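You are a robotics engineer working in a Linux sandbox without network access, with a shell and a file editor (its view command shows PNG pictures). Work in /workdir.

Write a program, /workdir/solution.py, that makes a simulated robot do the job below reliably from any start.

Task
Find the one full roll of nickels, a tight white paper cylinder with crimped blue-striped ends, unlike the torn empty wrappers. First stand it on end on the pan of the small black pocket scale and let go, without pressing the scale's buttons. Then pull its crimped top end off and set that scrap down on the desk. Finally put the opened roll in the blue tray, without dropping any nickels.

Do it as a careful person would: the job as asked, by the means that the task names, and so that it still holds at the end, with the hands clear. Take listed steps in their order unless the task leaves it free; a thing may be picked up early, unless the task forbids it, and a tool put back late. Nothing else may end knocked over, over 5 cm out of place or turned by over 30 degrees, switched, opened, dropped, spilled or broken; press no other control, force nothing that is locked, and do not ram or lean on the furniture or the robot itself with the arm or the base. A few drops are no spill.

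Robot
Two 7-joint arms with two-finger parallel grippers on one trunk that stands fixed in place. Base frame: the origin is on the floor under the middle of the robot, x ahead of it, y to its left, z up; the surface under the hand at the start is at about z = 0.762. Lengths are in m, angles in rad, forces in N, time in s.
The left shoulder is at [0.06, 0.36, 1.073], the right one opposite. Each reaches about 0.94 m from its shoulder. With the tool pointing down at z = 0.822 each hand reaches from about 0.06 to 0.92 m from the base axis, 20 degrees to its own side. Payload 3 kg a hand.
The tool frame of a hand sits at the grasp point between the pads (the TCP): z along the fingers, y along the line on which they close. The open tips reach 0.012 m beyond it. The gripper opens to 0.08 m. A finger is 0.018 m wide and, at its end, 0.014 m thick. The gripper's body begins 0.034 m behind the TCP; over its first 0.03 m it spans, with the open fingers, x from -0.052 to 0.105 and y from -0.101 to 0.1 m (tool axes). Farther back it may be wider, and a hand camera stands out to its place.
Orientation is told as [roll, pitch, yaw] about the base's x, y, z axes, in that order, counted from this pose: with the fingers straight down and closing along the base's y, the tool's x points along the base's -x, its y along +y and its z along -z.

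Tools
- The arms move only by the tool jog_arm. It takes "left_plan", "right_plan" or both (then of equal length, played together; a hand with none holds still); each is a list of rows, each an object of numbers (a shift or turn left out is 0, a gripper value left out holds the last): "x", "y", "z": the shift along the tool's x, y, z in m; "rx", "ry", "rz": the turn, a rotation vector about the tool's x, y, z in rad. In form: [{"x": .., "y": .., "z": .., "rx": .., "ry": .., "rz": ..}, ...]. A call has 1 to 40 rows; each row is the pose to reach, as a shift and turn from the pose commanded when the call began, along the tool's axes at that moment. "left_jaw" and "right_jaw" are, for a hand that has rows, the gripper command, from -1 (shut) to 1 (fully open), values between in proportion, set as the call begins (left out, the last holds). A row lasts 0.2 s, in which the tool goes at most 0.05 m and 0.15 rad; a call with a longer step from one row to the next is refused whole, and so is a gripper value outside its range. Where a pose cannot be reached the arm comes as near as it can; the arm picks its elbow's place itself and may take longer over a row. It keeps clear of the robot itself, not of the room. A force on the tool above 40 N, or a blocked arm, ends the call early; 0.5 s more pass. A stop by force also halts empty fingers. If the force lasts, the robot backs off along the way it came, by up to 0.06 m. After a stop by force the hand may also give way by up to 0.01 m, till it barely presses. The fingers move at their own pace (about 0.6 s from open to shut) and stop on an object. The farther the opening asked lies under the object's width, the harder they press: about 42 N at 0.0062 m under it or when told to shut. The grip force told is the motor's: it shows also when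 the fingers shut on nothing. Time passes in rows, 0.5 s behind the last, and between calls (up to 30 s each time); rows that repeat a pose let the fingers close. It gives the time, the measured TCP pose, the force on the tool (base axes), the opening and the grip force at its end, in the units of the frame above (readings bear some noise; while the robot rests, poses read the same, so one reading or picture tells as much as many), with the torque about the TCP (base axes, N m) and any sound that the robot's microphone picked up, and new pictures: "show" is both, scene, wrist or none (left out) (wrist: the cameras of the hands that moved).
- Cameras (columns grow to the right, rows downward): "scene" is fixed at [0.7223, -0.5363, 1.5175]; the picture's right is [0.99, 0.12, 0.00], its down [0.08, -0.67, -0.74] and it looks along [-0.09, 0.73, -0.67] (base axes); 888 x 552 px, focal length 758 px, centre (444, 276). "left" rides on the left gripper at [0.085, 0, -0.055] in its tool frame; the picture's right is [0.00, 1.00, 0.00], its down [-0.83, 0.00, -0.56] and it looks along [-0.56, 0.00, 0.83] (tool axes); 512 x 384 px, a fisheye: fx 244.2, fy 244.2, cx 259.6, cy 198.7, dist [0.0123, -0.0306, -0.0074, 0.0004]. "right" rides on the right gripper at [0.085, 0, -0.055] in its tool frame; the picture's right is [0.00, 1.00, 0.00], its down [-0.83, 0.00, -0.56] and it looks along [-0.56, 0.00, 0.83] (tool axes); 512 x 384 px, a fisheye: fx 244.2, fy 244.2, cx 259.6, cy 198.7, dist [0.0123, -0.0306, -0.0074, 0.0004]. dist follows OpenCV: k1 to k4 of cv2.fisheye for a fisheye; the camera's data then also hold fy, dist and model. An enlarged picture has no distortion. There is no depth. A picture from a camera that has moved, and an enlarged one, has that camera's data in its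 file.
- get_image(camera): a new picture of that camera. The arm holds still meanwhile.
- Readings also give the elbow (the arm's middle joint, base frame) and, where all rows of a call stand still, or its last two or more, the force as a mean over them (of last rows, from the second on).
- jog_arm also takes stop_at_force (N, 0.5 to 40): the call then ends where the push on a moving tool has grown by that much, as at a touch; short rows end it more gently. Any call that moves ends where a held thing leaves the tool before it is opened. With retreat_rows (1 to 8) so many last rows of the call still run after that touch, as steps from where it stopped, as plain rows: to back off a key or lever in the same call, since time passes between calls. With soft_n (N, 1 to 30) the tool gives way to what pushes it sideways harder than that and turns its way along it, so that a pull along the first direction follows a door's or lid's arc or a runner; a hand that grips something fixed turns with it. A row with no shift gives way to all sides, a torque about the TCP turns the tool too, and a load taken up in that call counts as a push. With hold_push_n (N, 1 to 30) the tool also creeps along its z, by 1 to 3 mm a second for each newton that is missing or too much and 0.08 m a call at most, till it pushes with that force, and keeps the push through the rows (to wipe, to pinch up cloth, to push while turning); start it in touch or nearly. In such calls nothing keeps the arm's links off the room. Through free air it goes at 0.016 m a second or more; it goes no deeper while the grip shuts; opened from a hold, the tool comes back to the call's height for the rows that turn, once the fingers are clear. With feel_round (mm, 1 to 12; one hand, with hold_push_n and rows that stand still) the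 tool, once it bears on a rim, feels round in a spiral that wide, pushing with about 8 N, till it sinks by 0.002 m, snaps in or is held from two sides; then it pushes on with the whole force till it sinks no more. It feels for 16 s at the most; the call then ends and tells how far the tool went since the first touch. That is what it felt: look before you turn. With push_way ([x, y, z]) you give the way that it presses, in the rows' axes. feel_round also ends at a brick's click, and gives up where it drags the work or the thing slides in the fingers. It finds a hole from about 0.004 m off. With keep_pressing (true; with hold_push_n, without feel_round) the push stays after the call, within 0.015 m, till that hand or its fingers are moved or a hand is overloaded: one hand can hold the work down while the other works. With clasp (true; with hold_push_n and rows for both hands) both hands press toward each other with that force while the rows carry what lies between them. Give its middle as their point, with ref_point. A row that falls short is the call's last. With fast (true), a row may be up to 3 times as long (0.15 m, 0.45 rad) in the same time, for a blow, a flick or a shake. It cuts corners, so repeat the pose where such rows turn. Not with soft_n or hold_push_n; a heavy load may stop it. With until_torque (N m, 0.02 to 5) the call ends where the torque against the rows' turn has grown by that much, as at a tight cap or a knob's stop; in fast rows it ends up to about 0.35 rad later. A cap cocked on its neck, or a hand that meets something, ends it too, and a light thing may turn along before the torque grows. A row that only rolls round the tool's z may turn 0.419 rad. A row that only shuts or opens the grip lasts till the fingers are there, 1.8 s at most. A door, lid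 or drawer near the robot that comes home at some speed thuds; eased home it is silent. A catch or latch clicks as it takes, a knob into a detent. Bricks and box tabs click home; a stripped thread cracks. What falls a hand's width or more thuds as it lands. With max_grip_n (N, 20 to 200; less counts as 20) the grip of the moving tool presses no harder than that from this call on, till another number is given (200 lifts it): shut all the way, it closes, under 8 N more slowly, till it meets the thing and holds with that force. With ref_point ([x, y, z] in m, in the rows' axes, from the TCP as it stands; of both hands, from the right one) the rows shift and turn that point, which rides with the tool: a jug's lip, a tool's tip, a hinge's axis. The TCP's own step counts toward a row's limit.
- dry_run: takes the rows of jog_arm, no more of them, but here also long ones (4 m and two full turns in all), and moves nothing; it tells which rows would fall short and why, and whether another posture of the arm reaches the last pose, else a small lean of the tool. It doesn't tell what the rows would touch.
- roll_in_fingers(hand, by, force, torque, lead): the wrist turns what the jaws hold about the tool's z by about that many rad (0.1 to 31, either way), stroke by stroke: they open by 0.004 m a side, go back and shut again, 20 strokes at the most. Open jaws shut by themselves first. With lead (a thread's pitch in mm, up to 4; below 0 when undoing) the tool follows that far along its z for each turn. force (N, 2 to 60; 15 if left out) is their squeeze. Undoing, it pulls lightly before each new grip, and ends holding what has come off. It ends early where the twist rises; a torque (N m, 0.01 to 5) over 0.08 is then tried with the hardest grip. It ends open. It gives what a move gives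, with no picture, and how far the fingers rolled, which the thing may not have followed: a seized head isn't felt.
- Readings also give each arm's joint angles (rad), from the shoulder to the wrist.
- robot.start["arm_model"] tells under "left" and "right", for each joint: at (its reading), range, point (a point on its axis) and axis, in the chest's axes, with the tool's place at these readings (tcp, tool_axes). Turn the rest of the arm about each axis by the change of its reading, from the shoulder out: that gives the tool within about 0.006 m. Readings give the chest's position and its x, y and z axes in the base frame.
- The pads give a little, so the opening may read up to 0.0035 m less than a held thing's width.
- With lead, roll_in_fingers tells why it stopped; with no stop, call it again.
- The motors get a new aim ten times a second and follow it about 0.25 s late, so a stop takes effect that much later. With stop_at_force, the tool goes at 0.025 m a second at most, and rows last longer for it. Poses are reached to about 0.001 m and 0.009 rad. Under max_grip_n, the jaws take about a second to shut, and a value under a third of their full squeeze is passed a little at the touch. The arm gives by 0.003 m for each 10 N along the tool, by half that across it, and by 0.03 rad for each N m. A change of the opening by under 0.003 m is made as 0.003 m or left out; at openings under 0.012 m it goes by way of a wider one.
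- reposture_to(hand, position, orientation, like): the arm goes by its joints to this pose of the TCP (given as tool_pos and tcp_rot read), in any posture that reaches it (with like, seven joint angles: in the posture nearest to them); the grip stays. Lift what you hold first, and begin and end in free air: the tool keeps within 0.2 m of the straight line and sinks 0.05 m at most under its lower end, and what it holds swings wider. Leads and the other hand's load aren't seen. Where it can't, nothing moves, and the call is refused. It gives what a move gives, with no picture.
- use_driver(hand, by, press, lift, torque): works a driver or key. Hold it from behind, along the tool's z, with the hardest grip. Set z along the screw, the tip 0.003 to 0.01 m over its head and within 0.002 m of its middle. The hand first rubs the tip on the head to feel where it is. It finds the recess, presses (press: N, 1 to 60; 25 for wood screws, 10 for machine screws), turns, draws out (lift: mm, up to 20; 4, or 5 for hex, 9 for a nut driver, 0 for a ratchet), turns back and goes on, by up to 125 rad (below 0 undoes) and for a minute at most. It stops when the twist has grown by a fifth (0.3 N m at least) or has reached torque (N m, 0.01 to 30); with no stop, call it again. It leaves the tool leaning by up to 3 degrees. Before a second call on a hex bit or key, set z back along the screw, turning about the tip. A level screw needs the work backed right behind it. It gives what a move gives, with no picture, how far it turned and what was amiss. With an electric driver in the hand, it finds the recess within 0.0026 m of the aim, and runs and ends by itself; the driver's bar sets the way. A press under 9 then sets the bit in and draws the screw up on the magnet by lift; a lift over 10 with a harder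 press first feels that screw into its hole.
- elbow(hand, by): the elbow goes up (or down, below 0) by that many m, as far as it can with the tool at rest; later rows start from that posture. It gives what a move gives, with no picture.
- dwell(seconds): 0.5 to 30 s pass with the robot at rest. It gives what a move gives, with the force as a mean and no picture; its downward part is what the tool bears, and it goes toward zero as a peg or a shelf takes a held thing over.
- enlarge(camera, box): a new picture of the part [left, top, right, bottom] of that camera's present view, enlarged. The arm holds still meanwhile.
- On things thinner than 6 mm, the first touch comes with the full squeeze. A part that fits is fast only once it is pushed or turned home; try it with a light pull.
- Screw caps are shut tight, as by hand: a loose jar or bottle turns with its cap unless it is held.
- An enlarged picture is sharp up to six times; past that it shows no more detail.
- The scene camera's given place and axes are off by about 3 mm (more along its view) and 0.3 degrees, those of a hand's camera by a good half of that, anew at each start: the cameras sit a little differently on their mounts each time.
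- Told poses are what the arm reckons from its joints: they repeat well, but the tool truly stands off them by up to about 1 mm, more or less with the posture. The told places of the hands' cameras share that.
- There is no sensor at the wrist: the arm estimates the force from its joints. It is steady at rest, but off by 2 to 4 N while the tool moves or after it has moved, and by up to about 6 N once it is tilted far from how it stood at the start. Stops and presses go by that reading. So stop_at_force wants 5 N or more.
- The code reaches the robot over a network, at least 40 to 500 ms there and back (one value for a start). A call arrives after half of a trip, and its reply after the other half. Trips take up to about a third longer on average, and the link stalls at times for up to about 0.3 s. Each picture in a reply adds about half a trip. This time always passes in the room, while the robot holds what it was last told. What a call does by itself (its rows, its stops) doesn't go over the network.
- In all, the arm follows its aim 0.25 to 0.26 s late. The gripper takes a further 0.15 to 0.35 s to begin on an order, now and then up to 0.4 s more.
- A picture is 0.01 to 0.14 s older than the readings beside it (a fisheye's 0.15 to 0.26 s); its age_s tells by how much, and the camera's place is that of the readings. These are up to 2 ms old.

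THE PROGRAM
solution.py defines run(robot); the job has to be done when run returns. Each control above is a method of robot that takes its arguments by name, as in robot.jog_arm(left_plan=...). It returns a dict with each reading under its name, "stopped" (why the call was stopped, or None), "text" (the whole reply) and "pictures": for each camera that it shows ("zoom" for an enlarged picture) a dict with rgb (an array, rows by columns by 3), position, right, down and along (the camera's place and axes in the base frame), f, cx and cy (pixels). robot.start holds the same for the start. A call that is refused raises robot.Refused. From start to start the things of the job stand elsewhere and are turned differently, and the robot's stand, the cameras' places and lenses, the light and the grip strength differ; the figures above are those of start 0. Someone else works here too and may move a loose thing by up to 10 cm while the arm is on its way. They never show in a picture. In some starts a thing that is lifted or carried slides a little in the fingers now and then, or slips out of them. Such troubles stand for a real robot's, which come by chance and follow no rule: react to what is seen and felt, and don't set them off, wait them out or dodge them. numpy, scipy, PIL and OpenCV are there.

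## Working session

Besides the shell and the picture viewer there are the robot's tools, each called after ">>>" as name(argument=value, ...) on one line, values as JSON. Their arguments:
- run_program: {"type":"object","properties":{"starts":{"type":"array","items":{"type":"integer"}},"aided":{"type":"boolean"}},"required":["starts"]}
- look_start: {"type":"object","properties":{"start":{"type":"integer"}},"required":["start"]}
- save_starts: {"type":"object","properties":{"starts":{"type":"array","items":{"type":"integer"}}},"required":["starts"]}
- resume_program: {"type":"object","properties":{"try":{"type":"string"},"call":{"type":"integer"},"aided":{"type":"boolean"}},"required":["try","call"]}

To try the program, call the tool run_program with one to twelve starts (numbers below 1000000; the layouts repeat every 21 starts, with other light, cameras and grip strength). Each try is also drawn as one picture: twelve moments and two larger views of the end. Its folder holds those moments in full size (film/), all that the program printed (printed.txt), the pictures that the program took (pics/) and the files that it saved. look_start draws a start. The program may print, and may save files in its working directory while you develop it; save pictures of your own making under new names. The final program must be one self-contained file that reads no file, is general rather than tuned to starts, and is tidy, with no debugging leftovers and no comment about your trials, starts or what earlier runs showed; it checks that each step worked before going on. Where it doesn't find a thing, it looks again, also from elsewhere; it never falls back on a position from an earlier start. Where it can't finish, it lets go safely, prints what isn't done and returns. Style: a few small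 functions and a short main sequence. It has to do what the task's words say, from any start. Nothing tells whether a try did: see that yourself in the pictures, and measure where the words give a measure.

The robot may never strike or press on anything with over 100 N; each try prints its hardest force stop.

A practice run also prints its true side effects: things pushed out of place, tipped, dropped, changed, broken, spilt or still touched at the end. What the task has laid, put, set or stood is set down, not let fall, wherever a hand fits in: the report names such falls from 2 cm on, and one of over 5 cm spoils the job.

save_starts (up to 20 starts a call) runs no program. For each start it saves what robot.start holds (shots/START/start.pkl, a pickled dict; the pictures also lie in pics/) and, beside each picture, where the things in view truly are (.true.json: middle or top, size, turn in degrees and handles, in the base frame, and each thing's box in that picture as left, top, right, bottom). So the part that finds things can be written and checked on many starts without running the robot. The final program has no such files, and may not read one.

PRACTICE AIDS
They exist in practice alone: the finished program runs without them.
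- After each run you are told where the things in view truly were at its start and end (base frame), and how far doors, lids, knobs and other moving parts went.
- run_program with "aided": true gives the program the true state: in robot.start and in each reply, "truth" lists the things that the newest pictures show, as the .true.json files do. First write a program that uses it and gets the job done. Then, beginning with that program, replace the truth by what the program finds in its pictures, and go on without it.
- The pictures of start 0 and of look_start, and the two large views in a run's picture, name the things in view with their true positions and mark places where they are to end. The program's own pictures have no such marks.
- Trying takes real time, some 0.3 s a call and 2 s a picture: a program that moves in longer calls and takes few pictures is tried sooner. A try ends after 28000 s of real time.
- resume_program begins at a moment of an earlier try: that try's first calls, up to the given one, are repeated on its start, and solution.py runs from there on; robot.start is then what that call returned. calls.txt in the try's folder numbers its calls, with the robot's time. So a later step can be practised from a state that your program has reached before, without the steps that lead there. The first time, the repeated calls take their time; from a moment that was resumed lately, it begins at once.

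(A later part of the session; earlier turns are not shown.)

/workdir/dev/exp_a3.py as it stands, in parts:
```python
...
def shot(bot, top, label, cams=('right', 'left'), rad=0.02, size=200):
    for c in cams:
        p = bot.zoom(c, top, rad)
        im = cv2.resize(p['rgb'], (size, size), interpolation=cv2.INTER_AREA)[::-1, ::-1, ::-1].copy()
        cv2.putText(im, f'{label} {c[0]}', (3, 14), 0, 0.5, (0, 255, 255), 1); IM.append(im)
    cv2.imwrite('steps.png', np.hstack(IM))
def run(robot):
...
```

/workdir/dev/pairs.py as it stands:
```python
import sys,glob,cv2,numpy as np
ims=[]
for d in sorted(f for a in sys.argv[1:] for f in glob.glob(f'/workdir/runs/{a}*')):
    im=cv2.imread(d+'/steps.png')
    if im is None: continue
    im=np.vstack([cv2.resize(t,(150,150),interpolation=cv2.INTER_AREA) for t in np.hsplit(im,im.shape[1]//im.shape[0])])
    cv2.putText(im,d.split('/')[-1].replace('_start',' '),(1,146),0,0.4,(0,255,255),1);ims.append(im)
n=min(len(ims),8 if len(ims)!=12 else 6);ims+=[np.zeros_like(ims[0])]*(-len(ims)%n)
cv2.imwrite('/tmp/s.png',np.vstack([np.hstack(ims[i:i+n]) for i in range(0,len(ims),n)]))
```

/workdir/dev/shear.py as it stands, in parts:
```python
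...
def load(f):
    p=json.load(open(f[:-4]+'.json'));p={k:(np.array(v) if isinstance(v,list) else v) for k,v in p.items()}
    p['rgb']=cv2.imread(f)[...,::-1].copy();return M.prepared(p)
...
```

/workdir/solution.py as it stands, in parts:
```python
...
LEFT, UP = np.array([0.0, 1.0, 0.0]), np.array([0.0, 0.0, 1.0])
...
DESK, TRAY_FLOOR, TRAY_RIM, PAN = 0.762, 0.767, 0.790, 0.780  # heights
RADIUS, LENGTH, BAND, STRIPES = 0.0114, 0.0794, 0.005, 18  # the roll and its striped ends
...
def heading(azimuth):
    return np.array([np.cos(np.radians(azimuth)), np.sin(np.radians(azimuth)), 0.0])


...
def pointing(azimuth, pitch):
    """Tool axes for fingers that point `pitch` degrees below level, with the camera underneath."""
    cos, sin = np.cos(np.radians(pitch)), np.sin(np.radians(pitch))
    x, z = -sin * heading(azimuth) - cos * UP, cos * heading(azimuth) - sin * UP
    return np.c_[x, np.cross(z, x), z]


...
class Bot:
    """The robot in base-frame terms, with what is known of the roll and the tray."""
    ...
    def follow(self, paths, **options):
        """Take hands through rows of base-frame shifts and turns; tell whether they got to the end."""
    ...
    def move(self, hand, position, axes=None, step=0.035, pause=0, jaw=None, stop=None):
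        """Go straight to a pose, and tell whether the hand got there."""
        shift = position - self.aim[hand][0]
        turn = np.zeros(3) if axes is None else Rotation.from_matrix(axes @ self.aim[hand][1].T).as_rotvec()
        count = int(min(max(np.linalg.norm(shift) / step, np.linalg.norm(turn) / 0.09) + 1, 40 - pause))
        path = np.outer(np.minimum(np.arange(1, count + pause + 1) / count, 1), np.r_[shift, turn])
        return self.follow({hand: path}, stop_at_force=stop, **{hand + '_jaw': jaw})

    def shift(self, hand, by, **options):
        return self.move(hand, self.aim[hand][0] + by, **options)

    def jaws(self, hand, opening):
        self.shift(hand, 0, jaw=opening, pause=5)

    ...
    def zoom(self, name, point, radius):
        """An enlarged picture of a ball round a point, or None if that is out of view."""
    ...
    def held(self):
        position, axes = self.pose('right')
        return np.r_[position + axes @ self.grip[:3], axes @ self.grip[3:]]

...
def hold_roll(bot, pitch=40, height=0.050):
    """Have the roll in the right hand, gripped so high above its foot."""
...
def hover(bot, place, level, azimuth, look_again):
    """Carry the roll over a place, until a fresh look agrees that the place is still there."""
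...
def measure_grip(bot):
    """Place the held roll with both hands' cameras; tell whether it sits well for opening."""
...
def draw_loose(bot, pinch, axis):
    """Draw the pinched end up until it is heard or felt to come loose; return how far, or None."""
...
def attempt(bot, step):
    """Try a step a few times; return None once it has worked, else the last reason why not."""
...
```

```bash
cd /workdir && cat > dev/exp_b.py <<'EOF'

IM = []
def shot(bot, top, label, cams=('right', 'left'), rad=0.02, size=200):
    for c in cams:
        p = bot.zoom(c, top, rad)
        im = cv2.resize(p['rgb'], (size, size), interpolation=cv2.INTER_AREA)[::-1, ::-1, ::-1].copy()
        cv2.putText(im, f'{label} {c[0]}', (3, 14), 0, 0.5, (0, 255, 255), 1); IM.append(im)
    cv2.imwrite('steps.png', np.hstack(IM))
def run(robot):
    import pickle
    bot = Bot(robot)
    attempt(bot, stand_on_scale)
    hold_roll(bot)
    hover(bot, bot.tray, TRAY_RIM + 0.04 + sum(STEPS), 90, tray_again)
    measure_grip(bot)
    roll = bot.held()
    pinch = roll[:3] + (LENGTH / 2 + 0.005) * roll[3:] + 0.0035 * LEFT
    if bot.move('left', pinch + 0.03 * LEFT, step=0.015) and bot.move('left', pinch, step=0.005, stop=8):
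        bot.jaws('left', -1)
    rise = draw_loose(bot, pinch, roll[3:])
    t0 = bot.reply['time']; before = dict(bot.reply)
    ok = part(bot, rise); stopped = bot.reply['stopped']; t = bot.reply['time']; after = dict(bot.reply)
    top = bot.held()[:3] + 0.032 * UP
    bot.shift('left', -0.05 * bot.aim['left'][1][:, 2], step=0.008)
    shot(bot, top, '', cams=('right',))
    bot.move('left', top + 0.15 * LEFT + 0.1 * UP)
    bot.move('left', top - 0.13 * heading(-45) + 0.045 * UP, pointing(-45, 34))
    shot(bot, top, '', cams=('left',))
    r = robot.get_image(camera='right')
    pickle.dump((before, after, r.get('truth'), bot.held()), open('log.pkl', 'wb'))
    print(rise, bot.heard, ok, stopped, round(t - t0, 1))
def part(bot, rise):
    sink, down = np.cumsum(STEPS), np.r_[-UP, 0, 0, 0]
    return bot.follow({'right': np.outer(sink, down), 'left': np.outer(sink - np.array(PARTED) + rise, down)}, fast=True)
STEPS = [0.04, 0.08, 0.08, 0.07, 0.035]
PARTED = [0.010, 0.010, 0.022, 0.024, 0.024]
EOF
cat dev/main_v5.py dev/exp_b.py > solution.py
```

```text
(no output)
```

>>> run_program(starts=[352484,812833,861304,161989], aided=true)

```text
start 352484: the program ran to its end; ended at 80 s after 54 calls; force stops 0; side effects: roll is still touched; roll/cap is still touched; picture: runs/053_start352484/film.png
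truly, at the start (base frame, m): nickel roll middle [0.873, -0.007, 0.803], turned -90.0 degrees; scale pan top [0.75, 0.22, 0.78], turned -90.0 degrees; coin tray middle [0.55, 0.029, 0.776], turned 180.0 degrees; nickel middle [0.648, -0.201, 0.763], turned -90.0 degrees; nickel middle [0.65, -0.26, 0.763], turned -80.0 degrees; small loupe lens middle [0.713, -0.278, 0.771], turned to -0.0 degrees (shut 0.0, open -170.0); nickel middle [0.651, -0.137, 0.763], turned -10.0 degrees; nickel middle [0.65, -0.327, 0.763], turned -100.0 degrees; folding loupe middle [0.72, -0.269, 0.771], turned -90.0 degrees; large loupe lens middle [0.734, -0.237, 0.771], turned to -145.0 degrees (shut 0.0, open -170.0); nickel middle [0.649, -0.113, 0.763], turned -5.0 degrees; nickel middle [0.649, -0.35, 0.763], turned -75.0 degrees; nickel middle [0.649, -0.373, 0.763], turned -85.0 degrees; nickel middle [0.648, -0.086, 0.763], turned -12.0 degrees; nickel middle [0.646, -0.06, 0.763], turned -20.0 degrees; nickel middle [0.644, -0.036, 0.763], turned -15.0 degrees
truly, at the end (base frame, m): nickel roll middle [0.545, 0.027, 0.869], turned -27.0 degrees; scale pan top [0.75, 0.22, 0.78], turned -90.0 degrees; coin tray middle [0.55, 0.029, 0.776], turned 180.0 degrees; crimped wrapper end middle [0.457, 0.115, 0.937], turned 18.0 degrees; nickel middle [0.644, -0.036, 0.763], turned -15.0 degrees; nickel middle [0.646, -0.06, 0.763], turned -20.0 degrees; nickel middle [0.648, -0.086, 0.763], turned -12.0 degrees; nickel middle [0.649, -0.113, 0.763], turned -5.0 degrees; nickel middle [0.651, -0.137, 0.763], turned -10.0 degrees; scale tare button middle [0.678, 0.192, 0.775], slid to -0.0 (shut 0.0, open 0.002); nickel middle [0.648, -0.201, 0.763], turned -90.0 degrees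; scale power button middle [0.678, 0.248, 0.775], slid to -0.0 (shut 0.0, open 0.002); pocket scale middle [0.73, 0.22, 0.767], turned -90.0 degrees; scale pan middle [0.75, 0.22, 0.779], slid to 0.0 (shut 0.0, open 0.003); nickel middle [0.65, -0.26, 0.763], turned -80.0 degrees; large loupe lens middle [0.734, -0.237, 0.771], turned to -145.0 degrees (shut 0.0, open -170.0)
truly, parts that move: small loupe lens turns from 0 (shut) to -170 (open) degrees: -0 at the start, -0 to -0 on the way, -0 at the end; large loupe lens turns from 0 (shut) to -170 (open) degrees: -145 at the start, -145 to -145 on the way, -145 at the end; scale power button slides from 0 (shut) to 2 (open) mm: -0 at the start, -0 to -0 on the way, -0 at the end; focus ring turns from 0 (shut) to 180 (open) degrees: 0 at the start, 0 to 0 on the way, 0 at the end; scale tare button slides from 0 (shut) to 2 (open) mm: -0 at the start, -0 to -0 on the way, -0 at the end; coin case lid turns from 0 (shut) to 105 (open) degrees: -0 at the start, -0 to -0 on the way, -0 at the end; scale pan slides from 0 (shut) to 3 (open) mm: 0 at the start, 0 to 2.9 on the way, 0 at the end; microscope power button slides from 0 (shut) to 2 (open) mm: -0 at the start, -0 to -0 on the way, -0 at the end
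0.011 heard: popheard: thud True None 1.8

start 812833: the program ran to its end; ended at 78 s after 54 calls; force stops 0; side effects: roll is still touched; roll/cap is still touched; picture: runs/053_start812833/film.png
truly, at the start (base frame, m): nickel roll middle [0.873, -0.007, 0.803], turned -90.0 degrees; scale pan top [0.75, 0.22, 0.78], turned -90.0 degrees; coin tray middle [0.548, -0.01, 0.776], turned 44.0 degrees; focus ring middle [0.788, 0.39, 0.896], turned to 0.0 degrees (shut 0.0, open 180.0); scale power button middle [0.678, 0.248, 0.775], slid to -0.0 (shut 0.0, open 0.002); scale tare button middle [0.678, 0.192, 0.775], slid to -0.0 (shut 0.0, open 0.002); coin microscope middle [0.8, 0.39, 0.896], turned -90.0 degrees; coin case lid middle [0.569, 0.535, 0.785], turned to -0.0 degrees (shut 0.0, open 105.0); microscope power button middle [0.742, 0.335, 0.777], slid to -0.0 (shut 0.0, open 0.002); nickel middle [0.602, 0.519, 0.773], turned -70.0 degrees; coin case middle [0.57, 0.535, 0.77], turned -90.0 degrees; pocket scale middle [0.73, 0.22, 0.767], turned -90.0 degrees; scale pan middle [0.75, 0.22, 0.779], slid to 0.0 (shut 0.0, open 0.003); nickel middle [0.602, 0.551, 0.773], turned -80.0 degrees; nickel middle [0.65, -0.26, 0.763], turned -80.0 degrees; nickel middle [0.648, -0.201, 0.763], turned -90.0 degrees
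truly, at the end (base frame, m): nickel roll middle [0.546, -0.015, 0.871], turned -28.0 degrees; scale pan top [0.75, 0.22, 0.78], turned -90.0 degrees; coin tray middle [0.548, -0.01, 0.776], turned 44.0 degrees; crimped wrapper end middle [0.455, 0.073, 0.936], turned 17.0 degrees; nickel middle [0.644, -0.036, 0.763], turned -15.0 degrees; nickel middle [0.646, -0.06, 0.763], turned -20.0 degrees; nickel middle [0.648, -0.086, 0.763], turned -12.0 degrees; nickel middle [0.649, -0.113, 0.763], turned -5.0 degrees; nickel middle [0.651, -0.137, 0.763], turned -10.0 degrees; nickel middle [0.648, -0.201, 0.763], turned -90.0 degrees; scale tare button middle [0.678, 0.192, 0.775], slid to -0.0 (shut 0.0, open 0.002); nickel middle [0.65, -0.26, 0.763], turned -80.0 degrees; large loupe lens middle [0.734, -0.237, 0.771], turned to -145.0 degrees (shut 0.0, open -170.0); scale power button middle [0.678, 0.248, 0.775], slid to -0.0 (shut 0.0, open 0.002); folding loupe middle [0.72, -0.269, 0.771], turned -90.0 degrees; pocket scale middle [0.73, 0.22, 0.767], turned -90.0 degrees
truly, parts that move: focus ring turns from 0 (shut) to 180 (open) degrees: 0 at the start, 0 to 0 on the way, 0 at the end; scale power button slides from 0 (shut) to 2 (open) mm: -0 at the start, -0 to -0 on the way, -0 at the end; scale tare button slides from 0 (shut) to 2 (open) mm: -0 at the start, -0 to -0 on the way, -0 at the end; coin case lid turns from 0 (shut) to 105 (open) degrees: -0 at the start, -0 to -0 on the way, -0 at the end; microscope power button slides from 0 (shut) to 2 (open) mm: -0 at the start, -0 to -0 on the way, -0 at the end; scale pan slides from 0 (shut) to 3 (open) mm: 0 at the start, 0 to 3 on the way, 0 at the end; small loupe lens turns from 0 (shut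) to -170 (open) degrees: -0 at the start, -0 to -0 on the way, -0 at the end; large loupe lens turns from 0 (shut) to -170 (open) degrees: -145 at the start, -145 to -145 on the way, -145 at the end
0.011 heard: pop True None 1.8

start 861304: the program ran to its end; ended at 99 s after 54 calls; force stops 0; side effects: roll is still touched; roll/cap is still touched; picture: runs/053_start861304/film.png
truly, at the start (base frame, m): nickel roll middle [0.873, -0.057, 0.803], turned -90.0 degrees; scale pan top [0.75, 0.17, 0.78], turned -90.0 degrees; coin tray middle [0.529, -0.037, 0.776], turned -91.0 degrees; scale power button middle [0.678, 0.198, 0.775], slid to -0.0 (shut 0.0, open 0.002); focus ring middle [0.788, 0.34, 0.896], turned to 0.0 degrees (shut 0.0, open 180.0); scale tare button middle [0.678, 0.142, 0.775], slid to -0.0 (shut 0.0, open 0.002); microscope power button middle [0.742, 0.285, 0.777], slid to -0.0 (shut 0.0, open 0.002); coin microscope middle [0.8, 0.34, 0.896], turned -90.0 degrees; pocket scale middle [0.73, 0.17, 0.767], turned -90.0 degrees; scale pan middle [0.75, 0.17, 0.779], slid to 0.0 (shut 0.0, open 0.003); coin case lid middle [0.569, 0.485, 0.785], turned to -0.0 degrees (shut 0.0, open 105.0); nickel middle [0.602, 0.469, 0.773], turned -70.0 degrees; nickel middle [0.648, -0.251, 0.763], turned -90.0 degrees; coin case middle [0.57, 0.485, 0.77], turned -90.0 degrees; nickel middle [0.65, -0.31, 0.763], turned -80.0 degrees; nickel middle [0.651, -0.187, 0.763], turned -10.0 degrees
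truly, at the end (base frame, m): nickel roll middle [0.523, -0.037, 0.869], turned -24.0 degrees; scale pan top [0.75, 0.17, 0.78], turned -90.0 degrees; coin tray middle [0.529, -0.037, 0.776], turned -91.0 degrees; crimped wrapper end middle [0.433, 0.052, 0.935], turned 21.0 degrees; nickel middle [0.644, -0.086, 0.763], turned -15.0 degrees; nickel middle [0.646, -0.11, 0.763], turned -20.0 degrees; nickel middle [0.648, -0.136, 0.763], turned -12.0 degrees; nickel middle [0.649, -0.163, 0.763], turned -5.0 degrees; nickel middle [0.651, -0.187, 0.763], turned -10.0 degrees; nickel middle [0.648, -0.251, 0.763], turned -90.0 degrees; scale tare button middle [0.678, 0.142, 0.775], slid to -0.0 (shut 0.0, open 0.002); scale power button middle [0.678, 0.198, 0.775], slid to -0.0 (shut 0.0, open 0.002); nickel middle [0.65, -0.31, 0.763], turned -80.0 degrees; pocket scale middle [0.73, 0.17, 0.767], turned -90.0 degrees; scale pan middle [0.75, 0.17, 0.779], slid to 0.0 (shut 0.0, open 0.003); large loupe lens middle [0.734, -0.287, 0.771], turned to -145.0 degrees (shut 0.0, open -170.0)
truly, parts that move: scale power button slides from 0 (shut) to 2 (open) mm: -0 at the start, -0 to -0 on the way, -0 at the end; focus ring turns from 0 (shut) to 180 (open) degrees: 0 at the start, 0 to 0 on the way, 0 at the end; scale tare button slides from 0 (shut) to 2 (open) mm: -0 at the start, -0 to -0 on the way, -0 at the end; microscope power button slides from 0 (shut) to 2 (open) mm: -0 at the start, -0 to -0 on the way, -0 at the end; scale pan slides from 0 (shut) to 3 (open) mm: 0 at the start, 0 to 2.9 on the way, 0 at the end; coin case lid turns from 0 (shut) to 105 (open) degrees: -0 at the start, -0 to -0 on the way, -0 at the end; large loupe lens turns from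 0 (shut) to -170 (open) degrees: -145 at the start, -145 to -145 on the way, -145 at the end
0.011 heard: pop True None 2.2

start 161989: the program ran to its end; ended at 66 s after 54 calls; force stops 0; side effects: roll is still touched; roll/cap is still touched; picture: runs/053_start161989/film.png
truly, at the start (base frame, m): nickel roll middle [0.873, -0.057, 0.803], turned -90.0 degrees; scale pan top [0.75, 0.17, 0.78], turned -90.0 degrees; coin tray middle [0.547, -0.036, 0.776], turned -70.0 degrees; scale power button middle [0.678, 0.198, 0.775], slid to -0.0 (shut 0.0, open 0.002); scale tare button middle [0.678, 0.142, 0.775], slid to -0.0 (shut 0.0, open 0.002); focus ring middle [0.788, 0.34, 0.896], turned to 0.0 degrees (shut 0.0, open 180.0); pocket scale middle [0.73, 0.17, 0.767], turned -90.0 degrees; scale pan middle [0.75, 0.17, 0.779], slid to 0.0 (shut 0.0, open 0.003); microscope power button middle [0.742, 0.285, 0.777], slid to -0.0 (shut 0.0, open 0.002); coin microscope middle [0.8, 0.34, 0.896], turned -90.0 degrees; nickel middle [0.648, -0.251, 0.763], turned -90.0 degrees; nickel middle [0.65, -0.31, 0.763], turned -80.0 degrees; coin case lid middle [0.569, 0.485, 0.785], turned to -0.0 degrees (shut 0.0, open 105.0); nickel middle [0.602, 0.469, 0.773], turned -70.0 degrees; nickel middle [0.651, -0.187, 0.763], turned -10.0 degrees; nickel middle [0.65, -0.377, 0.763], turned -100.0 degrees
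truly, at the end (base frame, m): nickel roll middle [0.544, -0.044, 0.871], turned -22.0 degrees; scale pan top [0.75, 0.17, 0.78], turned -90.0 degrees; coin tray middle [0.547, -0.036, 0.776], turned -70.0 degrees; crimped wrapper end middle [0.456, 0.045, 0.938], turned 22.0 degrees; nickel middle [0.644, -0.086, 0.763], turned -15.0 degrees; nickel middle [0.646, -0.11, 0.763], turned -20.0 degrees; nickel middle [0.648, -0.136, 0.763], turned -12.0 degrees; nickel middle [0.649, -0.163, 0.763], turned -5.0 degrees; nickel middle [0.651, -0.187, 0.763], turned -10.0 degrees; scale tare button middle [0.678, 0.142, 0.775], slid to -0.0 (shut 0.0, open 0.002); nickel middle [0.648, -0.251, 0.763], turned -90.0 degrees; scale power button middle [0.678, 0.198, 0.775], slid to -0.0 (shut 0.0, open 0.002); pocket scale middle [0.73, 0.17, 0.767], turned -90.0 degrees; scale pan middle [0.75, 0.17, 0.779], slid to 0.0 (shut 0.0, open 0.003); large loupe lens middle [0.734, -0.287, 0.771], turned to -145.0 degrees (shut 0.0, open -170.0); folding loupe middle [0.72, -0.319, 0.771], turned -90.0 degrees
truly, parts that move: scale power button slides from 0 (shut) to 2 (open) mm: -0 at the start, -0 to -0 on the way, -0 at the end; scale tare button slides from 0 (shut) to 2 (open) mm: -0 at the start, -0 to -0 on the way, -0 at the end; focus ring turns from 0 (shut) to 180 (open) degrees: 0 at the start, 0 to 0 on the way, 0 at the end; scale pan slides from 0 (shut) to 3 (open) mm: 0 at the start, 0 to 2.6 on the way, 0 at the end; microscope power button slides from 0 (shut) to 2 (open) mm: -0 at the start, -0 to -0 on the way, -0 at the end; coin case lid turns from 0 (shut) to 105 (open) degrees: -0 at the start, -0 to -0 on the way, -0 at the end; large loupe lens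 turns from 0 (shut) to -170 (open) degrees: -145 at the start, -145 to -145 on the way, -145 at the end
0.011 heard: pop True None 1.5
```

```bash
cd /workdir && python3 dev/pairs.py 053; python3 - <<'EOF'
import pickle,glob
for d in sorted(glob.glob('runs/053*')):
    b,a,t,h=pickle.load(open(d+'/log.pkl','rb'))
    print(d,[ (x['name'],x.get('centre')) for x in t if 'nickel' in x['name']][:4],h.round(4))
    print([l for l in a['text'].splitlines()][:2], b['right_joint angles'],a['right_joint angles'])
EOF
```

```text
runs/053_start161989 [('nickel roll', [0.544, -0.044, 0.871]), ('nickel', [0.644, -0.086, 0.763]), ('nickel', [0.646, -0.11, 0.763]), ('nickel', [0.648, -0.136, 0.763])] [ 0.5437 -0.0436  0.8705 -0.0013 -0.012   0.9999]
['time: 59.8', 'left_tool_pos: [0.5428, -0.041, 0.9395]'] [-1.066, 1.178, 1.862, 2.143, -0.63, 0.81, -0.613] [-0.915, 1.319, 1.216, 2.264, -0.965, 0.34, -0.771]
runs/053_start352484 [('nickel roll', [0.545, 0.027, 0.869]), ('nickel', [0.644, -0.036, 0.763]), ('nickel', [0.646, -0.06, 0.763]), ('nickel', [0.648, -0.086, 0.763])] [ 0.5455  0.0256  0.8694 -0.0025 -0.0072  1.    ]
['time: 72.1', 'left_tool_pos: [0.5461, 0.029, 0.9385]'] [-0.904, 1.031, 1.778, 2.056, -0.538, 0.709, -0.627] [-0.679, 1.21, 1.159, 2.178, -0.81, 0.216, -0.778]
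runs/053_start812833 [('nickel roll', [0.546, -0.015, 0.871]), ('nickel', [0.644, -0.036, 0.763]), ('nickel', [0.646, -0.06, 0.763]), ('nickel', [0.648, -0.086, 0.763])] [ 0.5451 -0.0151  0.8713  0.0026 -0.0116  0.9999]
['time: 70.8', 'left_tool_pos: [0.5449, -0.01, 0.9408]'] [-1.0, 1.1, 1.831, 2.101, -0.586, 0.771, -0.616] [-0.819, 1.258, 1.197, 2.231, -0.899, 0.293, -0.766]
runs/053_start861304 [('nickel roll', [0.523, -0.037, 0.869]), ('nickel', [0.644, -0.086, 0.763]), ('nickel', [0.646, -0.11, 0.763]), ('nickel', [0.648, -0.136, 0.763])] [ 0.5237 -0.039   0.8681 -0.0025 -0.0228  0.9997]
['time: 86.6', 'left_tool_pos: [0.5237, -0.0355, 0.9364]'] [-1.105, 1.176, 1.892, 2.201, -0.63, 0.803, -0.592] [-0.934, 1.288, 1.208, 2.323, -0.998, 0.309, -0.733]
```

View /tmp/s.png

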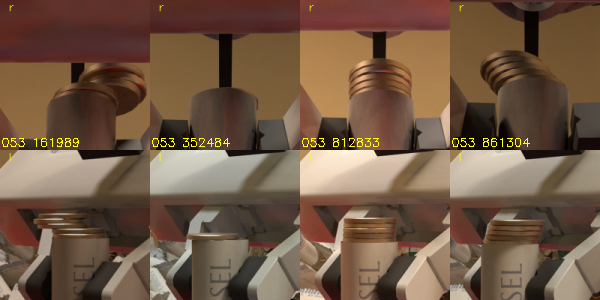

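```bash
cd /workdir && diff dev/main_v5.py runs/048_start161989/solution.py | head -70; echo ......; diff dev/main_v4.py dev/main_v5.py | head -120
```

```text
590a591,618
> 
> IM = []
> def shot(bot, top, label, cams=('right', 'left'), rad=0.02, size=200):
>     for c in cams:
>         p = bot.zoom(c, top, rad)
>         im = cv2.resize(p['rgb'], (size, size), interpolation=cv2.INTER_AREA)[::-1, ::-1, ::-1].copy()
>         cv2.putText(im, f'{label} {c[0]}', (3, 14), 0, 0.5, (0, 255, 255), 1); IM.append(im)
>     cv2.imwrite('steps.png', np.hstack(IM))
> def run(robot):
>     bot = Bot(robot)
>     attempt(bot, stand_on_scale)
>     hold_roll(bot)
>     place = hover(bot, bot.tray, TRAY_RIM + 0.012, 90, tray_again)
>     touch_down(bot, 'right', *upright_pose(bot, place, TRAY_FLOOR, 90))
>     measure_grip(bot)
>     roll = bot.held()
>     pinch = roll[:3] + (LENGTH / 2 + bot.pinch_height) * roll[3:] + 0.0035 * LEFT
>     if bot.move('left', pinch + 0.03 * LEFT, step=0.015) and bot.move('left', pinch, step=0.005, stop=8):
>         bot.jaws('left', -1)
>     rise = draw_loose(bot, pinch, roll[3:])
>     bot.jaws('right', 0.2)
>     bot.move('left', pinch + 0.02 * roll[3:], step=0.002, pause=4)
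>     top = roll[:3] + 0.032 * UP
>     shot(bot, top, '', cams=('right',))
>     bot.shift('left', -0.05 * bot.aim['left'][1][:, 2], step=0.02)
>     bot.move('left', top + 0.08 * UP + 0.06 * LEFT, pointing(-90, 70))
>     shot(bot, top, '', cams=('left',))
>     print(rise, bot.heard)
......
101a102,104
>     def tension(self):
>         return (self.reply['right_wrist_force'][2] - self.reply['left_wrist_force'][2]) / 2
> 
477a481,492
> def draw_loose(bot, pinch, axis):
>     """Draw the pinched end up until it is heard or felt to come loose; return how far, or None."""
>     slack = bot.tension()
>     for rise in (0.011, 0.0125, 0.014):
>         drawn = bot.holds('left') and bot.move('left', pinch + rise * axis, step=0.001, stop=18) and bot.holds('left')
>         if 'pop' in bot.heard or (drawn and bot.tension() < slack + 4):
>             return rise
>         if not drawn:
>             break
>     return None
> 
> 
487,489c502,503
<     if bot.holds('left'):
<         bot.shift('left', 0.011 * roll[3:], step=0.001, stop=18)
<     if 'pop' not in bot.heard:
---
>     rise = draw_loose(bot, pinch, roll[3:])
>     if rise is None:
491,492c505,506
<     down = np.r_[-UP, 0, 0, 0]
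<     bot.follow({'left': np.outer([0.049, 0.088, 0.136], down), 'right': np.outer([0.049, 0.098, 0.147], down)})
---
>     sink, parted, down = np.array([0.049, 0.088, 0.136]), np.array([0.011, 0.021, 0.022]), np.r_[-UP, 0, 0, 0]
>     bot.follow({'left': np.outer(sink, down), 'right': np.outer(sink + parted - rise, down)})
```

```bash
cd /workdir && ls runs | cut -c1-3 | uniq -c | tr '\n' ';' | tr -s ' '; echo; cat dev/exp_film.py | head -40; ls runs/038* runs/039*; python3 -c "import mujoco" 
```

```text
 1 003; 1 004; 1 005; 1 006; 1 007; 1 008; 6 009; 8 010; 1 011; 1 012; 1 013; 1 014; 1 015; 2 016; 1 017; 1 018; 1 019; 1 020; 1 021; 1 022; 1 023; 1 024; 6 025; 10 026; 6 027; 2 028; 3 029; 3 030; 11 031; 10 032; 1 033; 1 034; 1 035; 11 036; 10 037; 1 038; 1 039; 1 040; 1 041; 1 042; 1 043; 1 044; 1 045; 1 046; 1 047; 8 048; 2 049; 2 050; 12 051; 3 052; 4 053;

def frame(p, top, label, size=160, rad=0.02):
    u, v = np.ravel(pixels(p, top[None])); h = p['f'] * rad / np.linalg.norm(top - p['position'])
    M = np.array([[2 * h / size, 0, u - h], [0, 2 * h / size, v - h]], np.float32)
    im = cv2.warpAffine(np.ascontiguousarray(p['rgb']), M, (size, size), flags=cv2.INTER_CUBIC | cv2.WARP_INVERSE_MAP)[::-1, ::-1, ::-1].copy()
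    cv2.putText(im, label, (3, 14), 0, 0.45, (0, 255, 255), 1); return im
def run(robot):
    bot, T = setup(robot)
    top = bot.pose('left')[0] - 0.024 * UP - 0.0035 * LEFT
    bot.shift('left', 0.002 * UP, step=0.001); say(bot, 13)
    bot.jaws('left', -1)
    shot(bot, top, 13); IM.clear()
    r = robot.jog_arm(left_plan=rows(bot, 'left', [LIFT * UP]), right_plan=[dict(x=0.0)], show='wrist')
    R = [r] + [robot.get_image(camera=c) for c in ['left'] * 16]
    print([k for k in R[1]], R[1]['text'][:300])
    for q in R:
        for c, p in q['pictures'].items():
            IM.append(frame(p, top, f"{c[0]} {q.get('time')} {p.get('age_s')}"))
    sheet('steps.png', 9)
LIFT = 0.004
runs/038_start161989:
calls.txt
film
film.png
pics
printed.txt
solution.py
steps.png

runs/039_start161989:
calls.txt
film
film.png
pics
printed.txt
solution.py
steps.png
```

```bash
cd /workdir && python3 -c "import mujoco; print(mujoco.__version__)" 2>&1 | tail -1; python3 - <<'EOF'
import cv2
a=cv2.imread('runs/038_start161989/steps.png');b=cv2.imread('runs/039_start161989/steps.png')
print(a.shape,b.shape)
import numpy as np
cv2.imwrite('/tmp/s.png',np.vstack([a[:160],b[:160]]) if a.shape[1]==b.shape[1] else b)
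EOF
```

```text
3.10.0
(320, 1440, 3) (480, 1440, 3)
```

View /tmp/s.png

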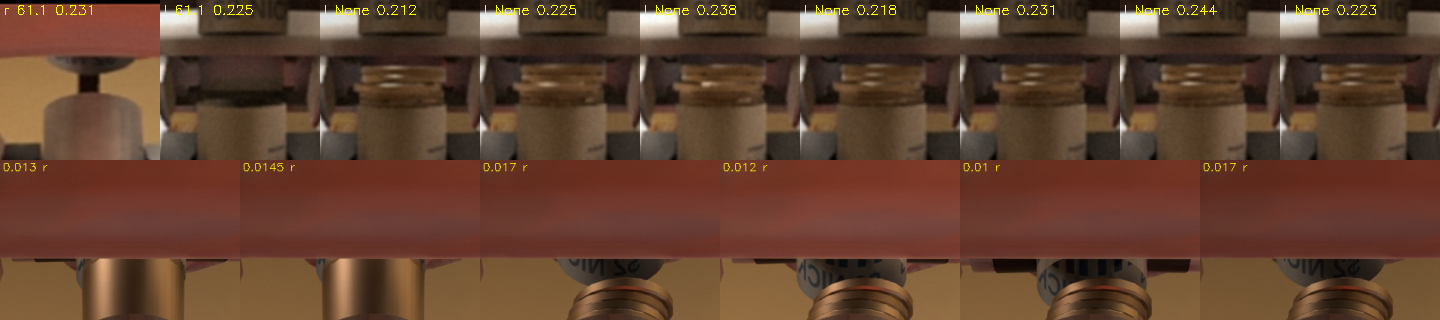

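```bash
cd /workdir && sed -i 's/^STEPS = .*/STEPS = [0.024] * 5/; s/^PARTED = .*/PARTED = [0.011, 0.011, 0.021, 0.022, 0.022]/; s/, fast=True)/)/' dev/exp_b.py && tail -5 dev/exp_b.py && cat dev/main_v5.py dev/exp_b.py > solution.py
```

```text
def part(bot, rise):
    sink, down = np.cumsum(STEPS), np.r_[-UP, 0, 0, 0]
    return bot.follow({'right': np.outer(sink, down), 'left': np.outer(sink - np.array(PARTED) + rise, down)})
STEPS = [0.024] * 5
PARTED = [0.011, 0.011, 0.021, 0.022, 0.022]
```

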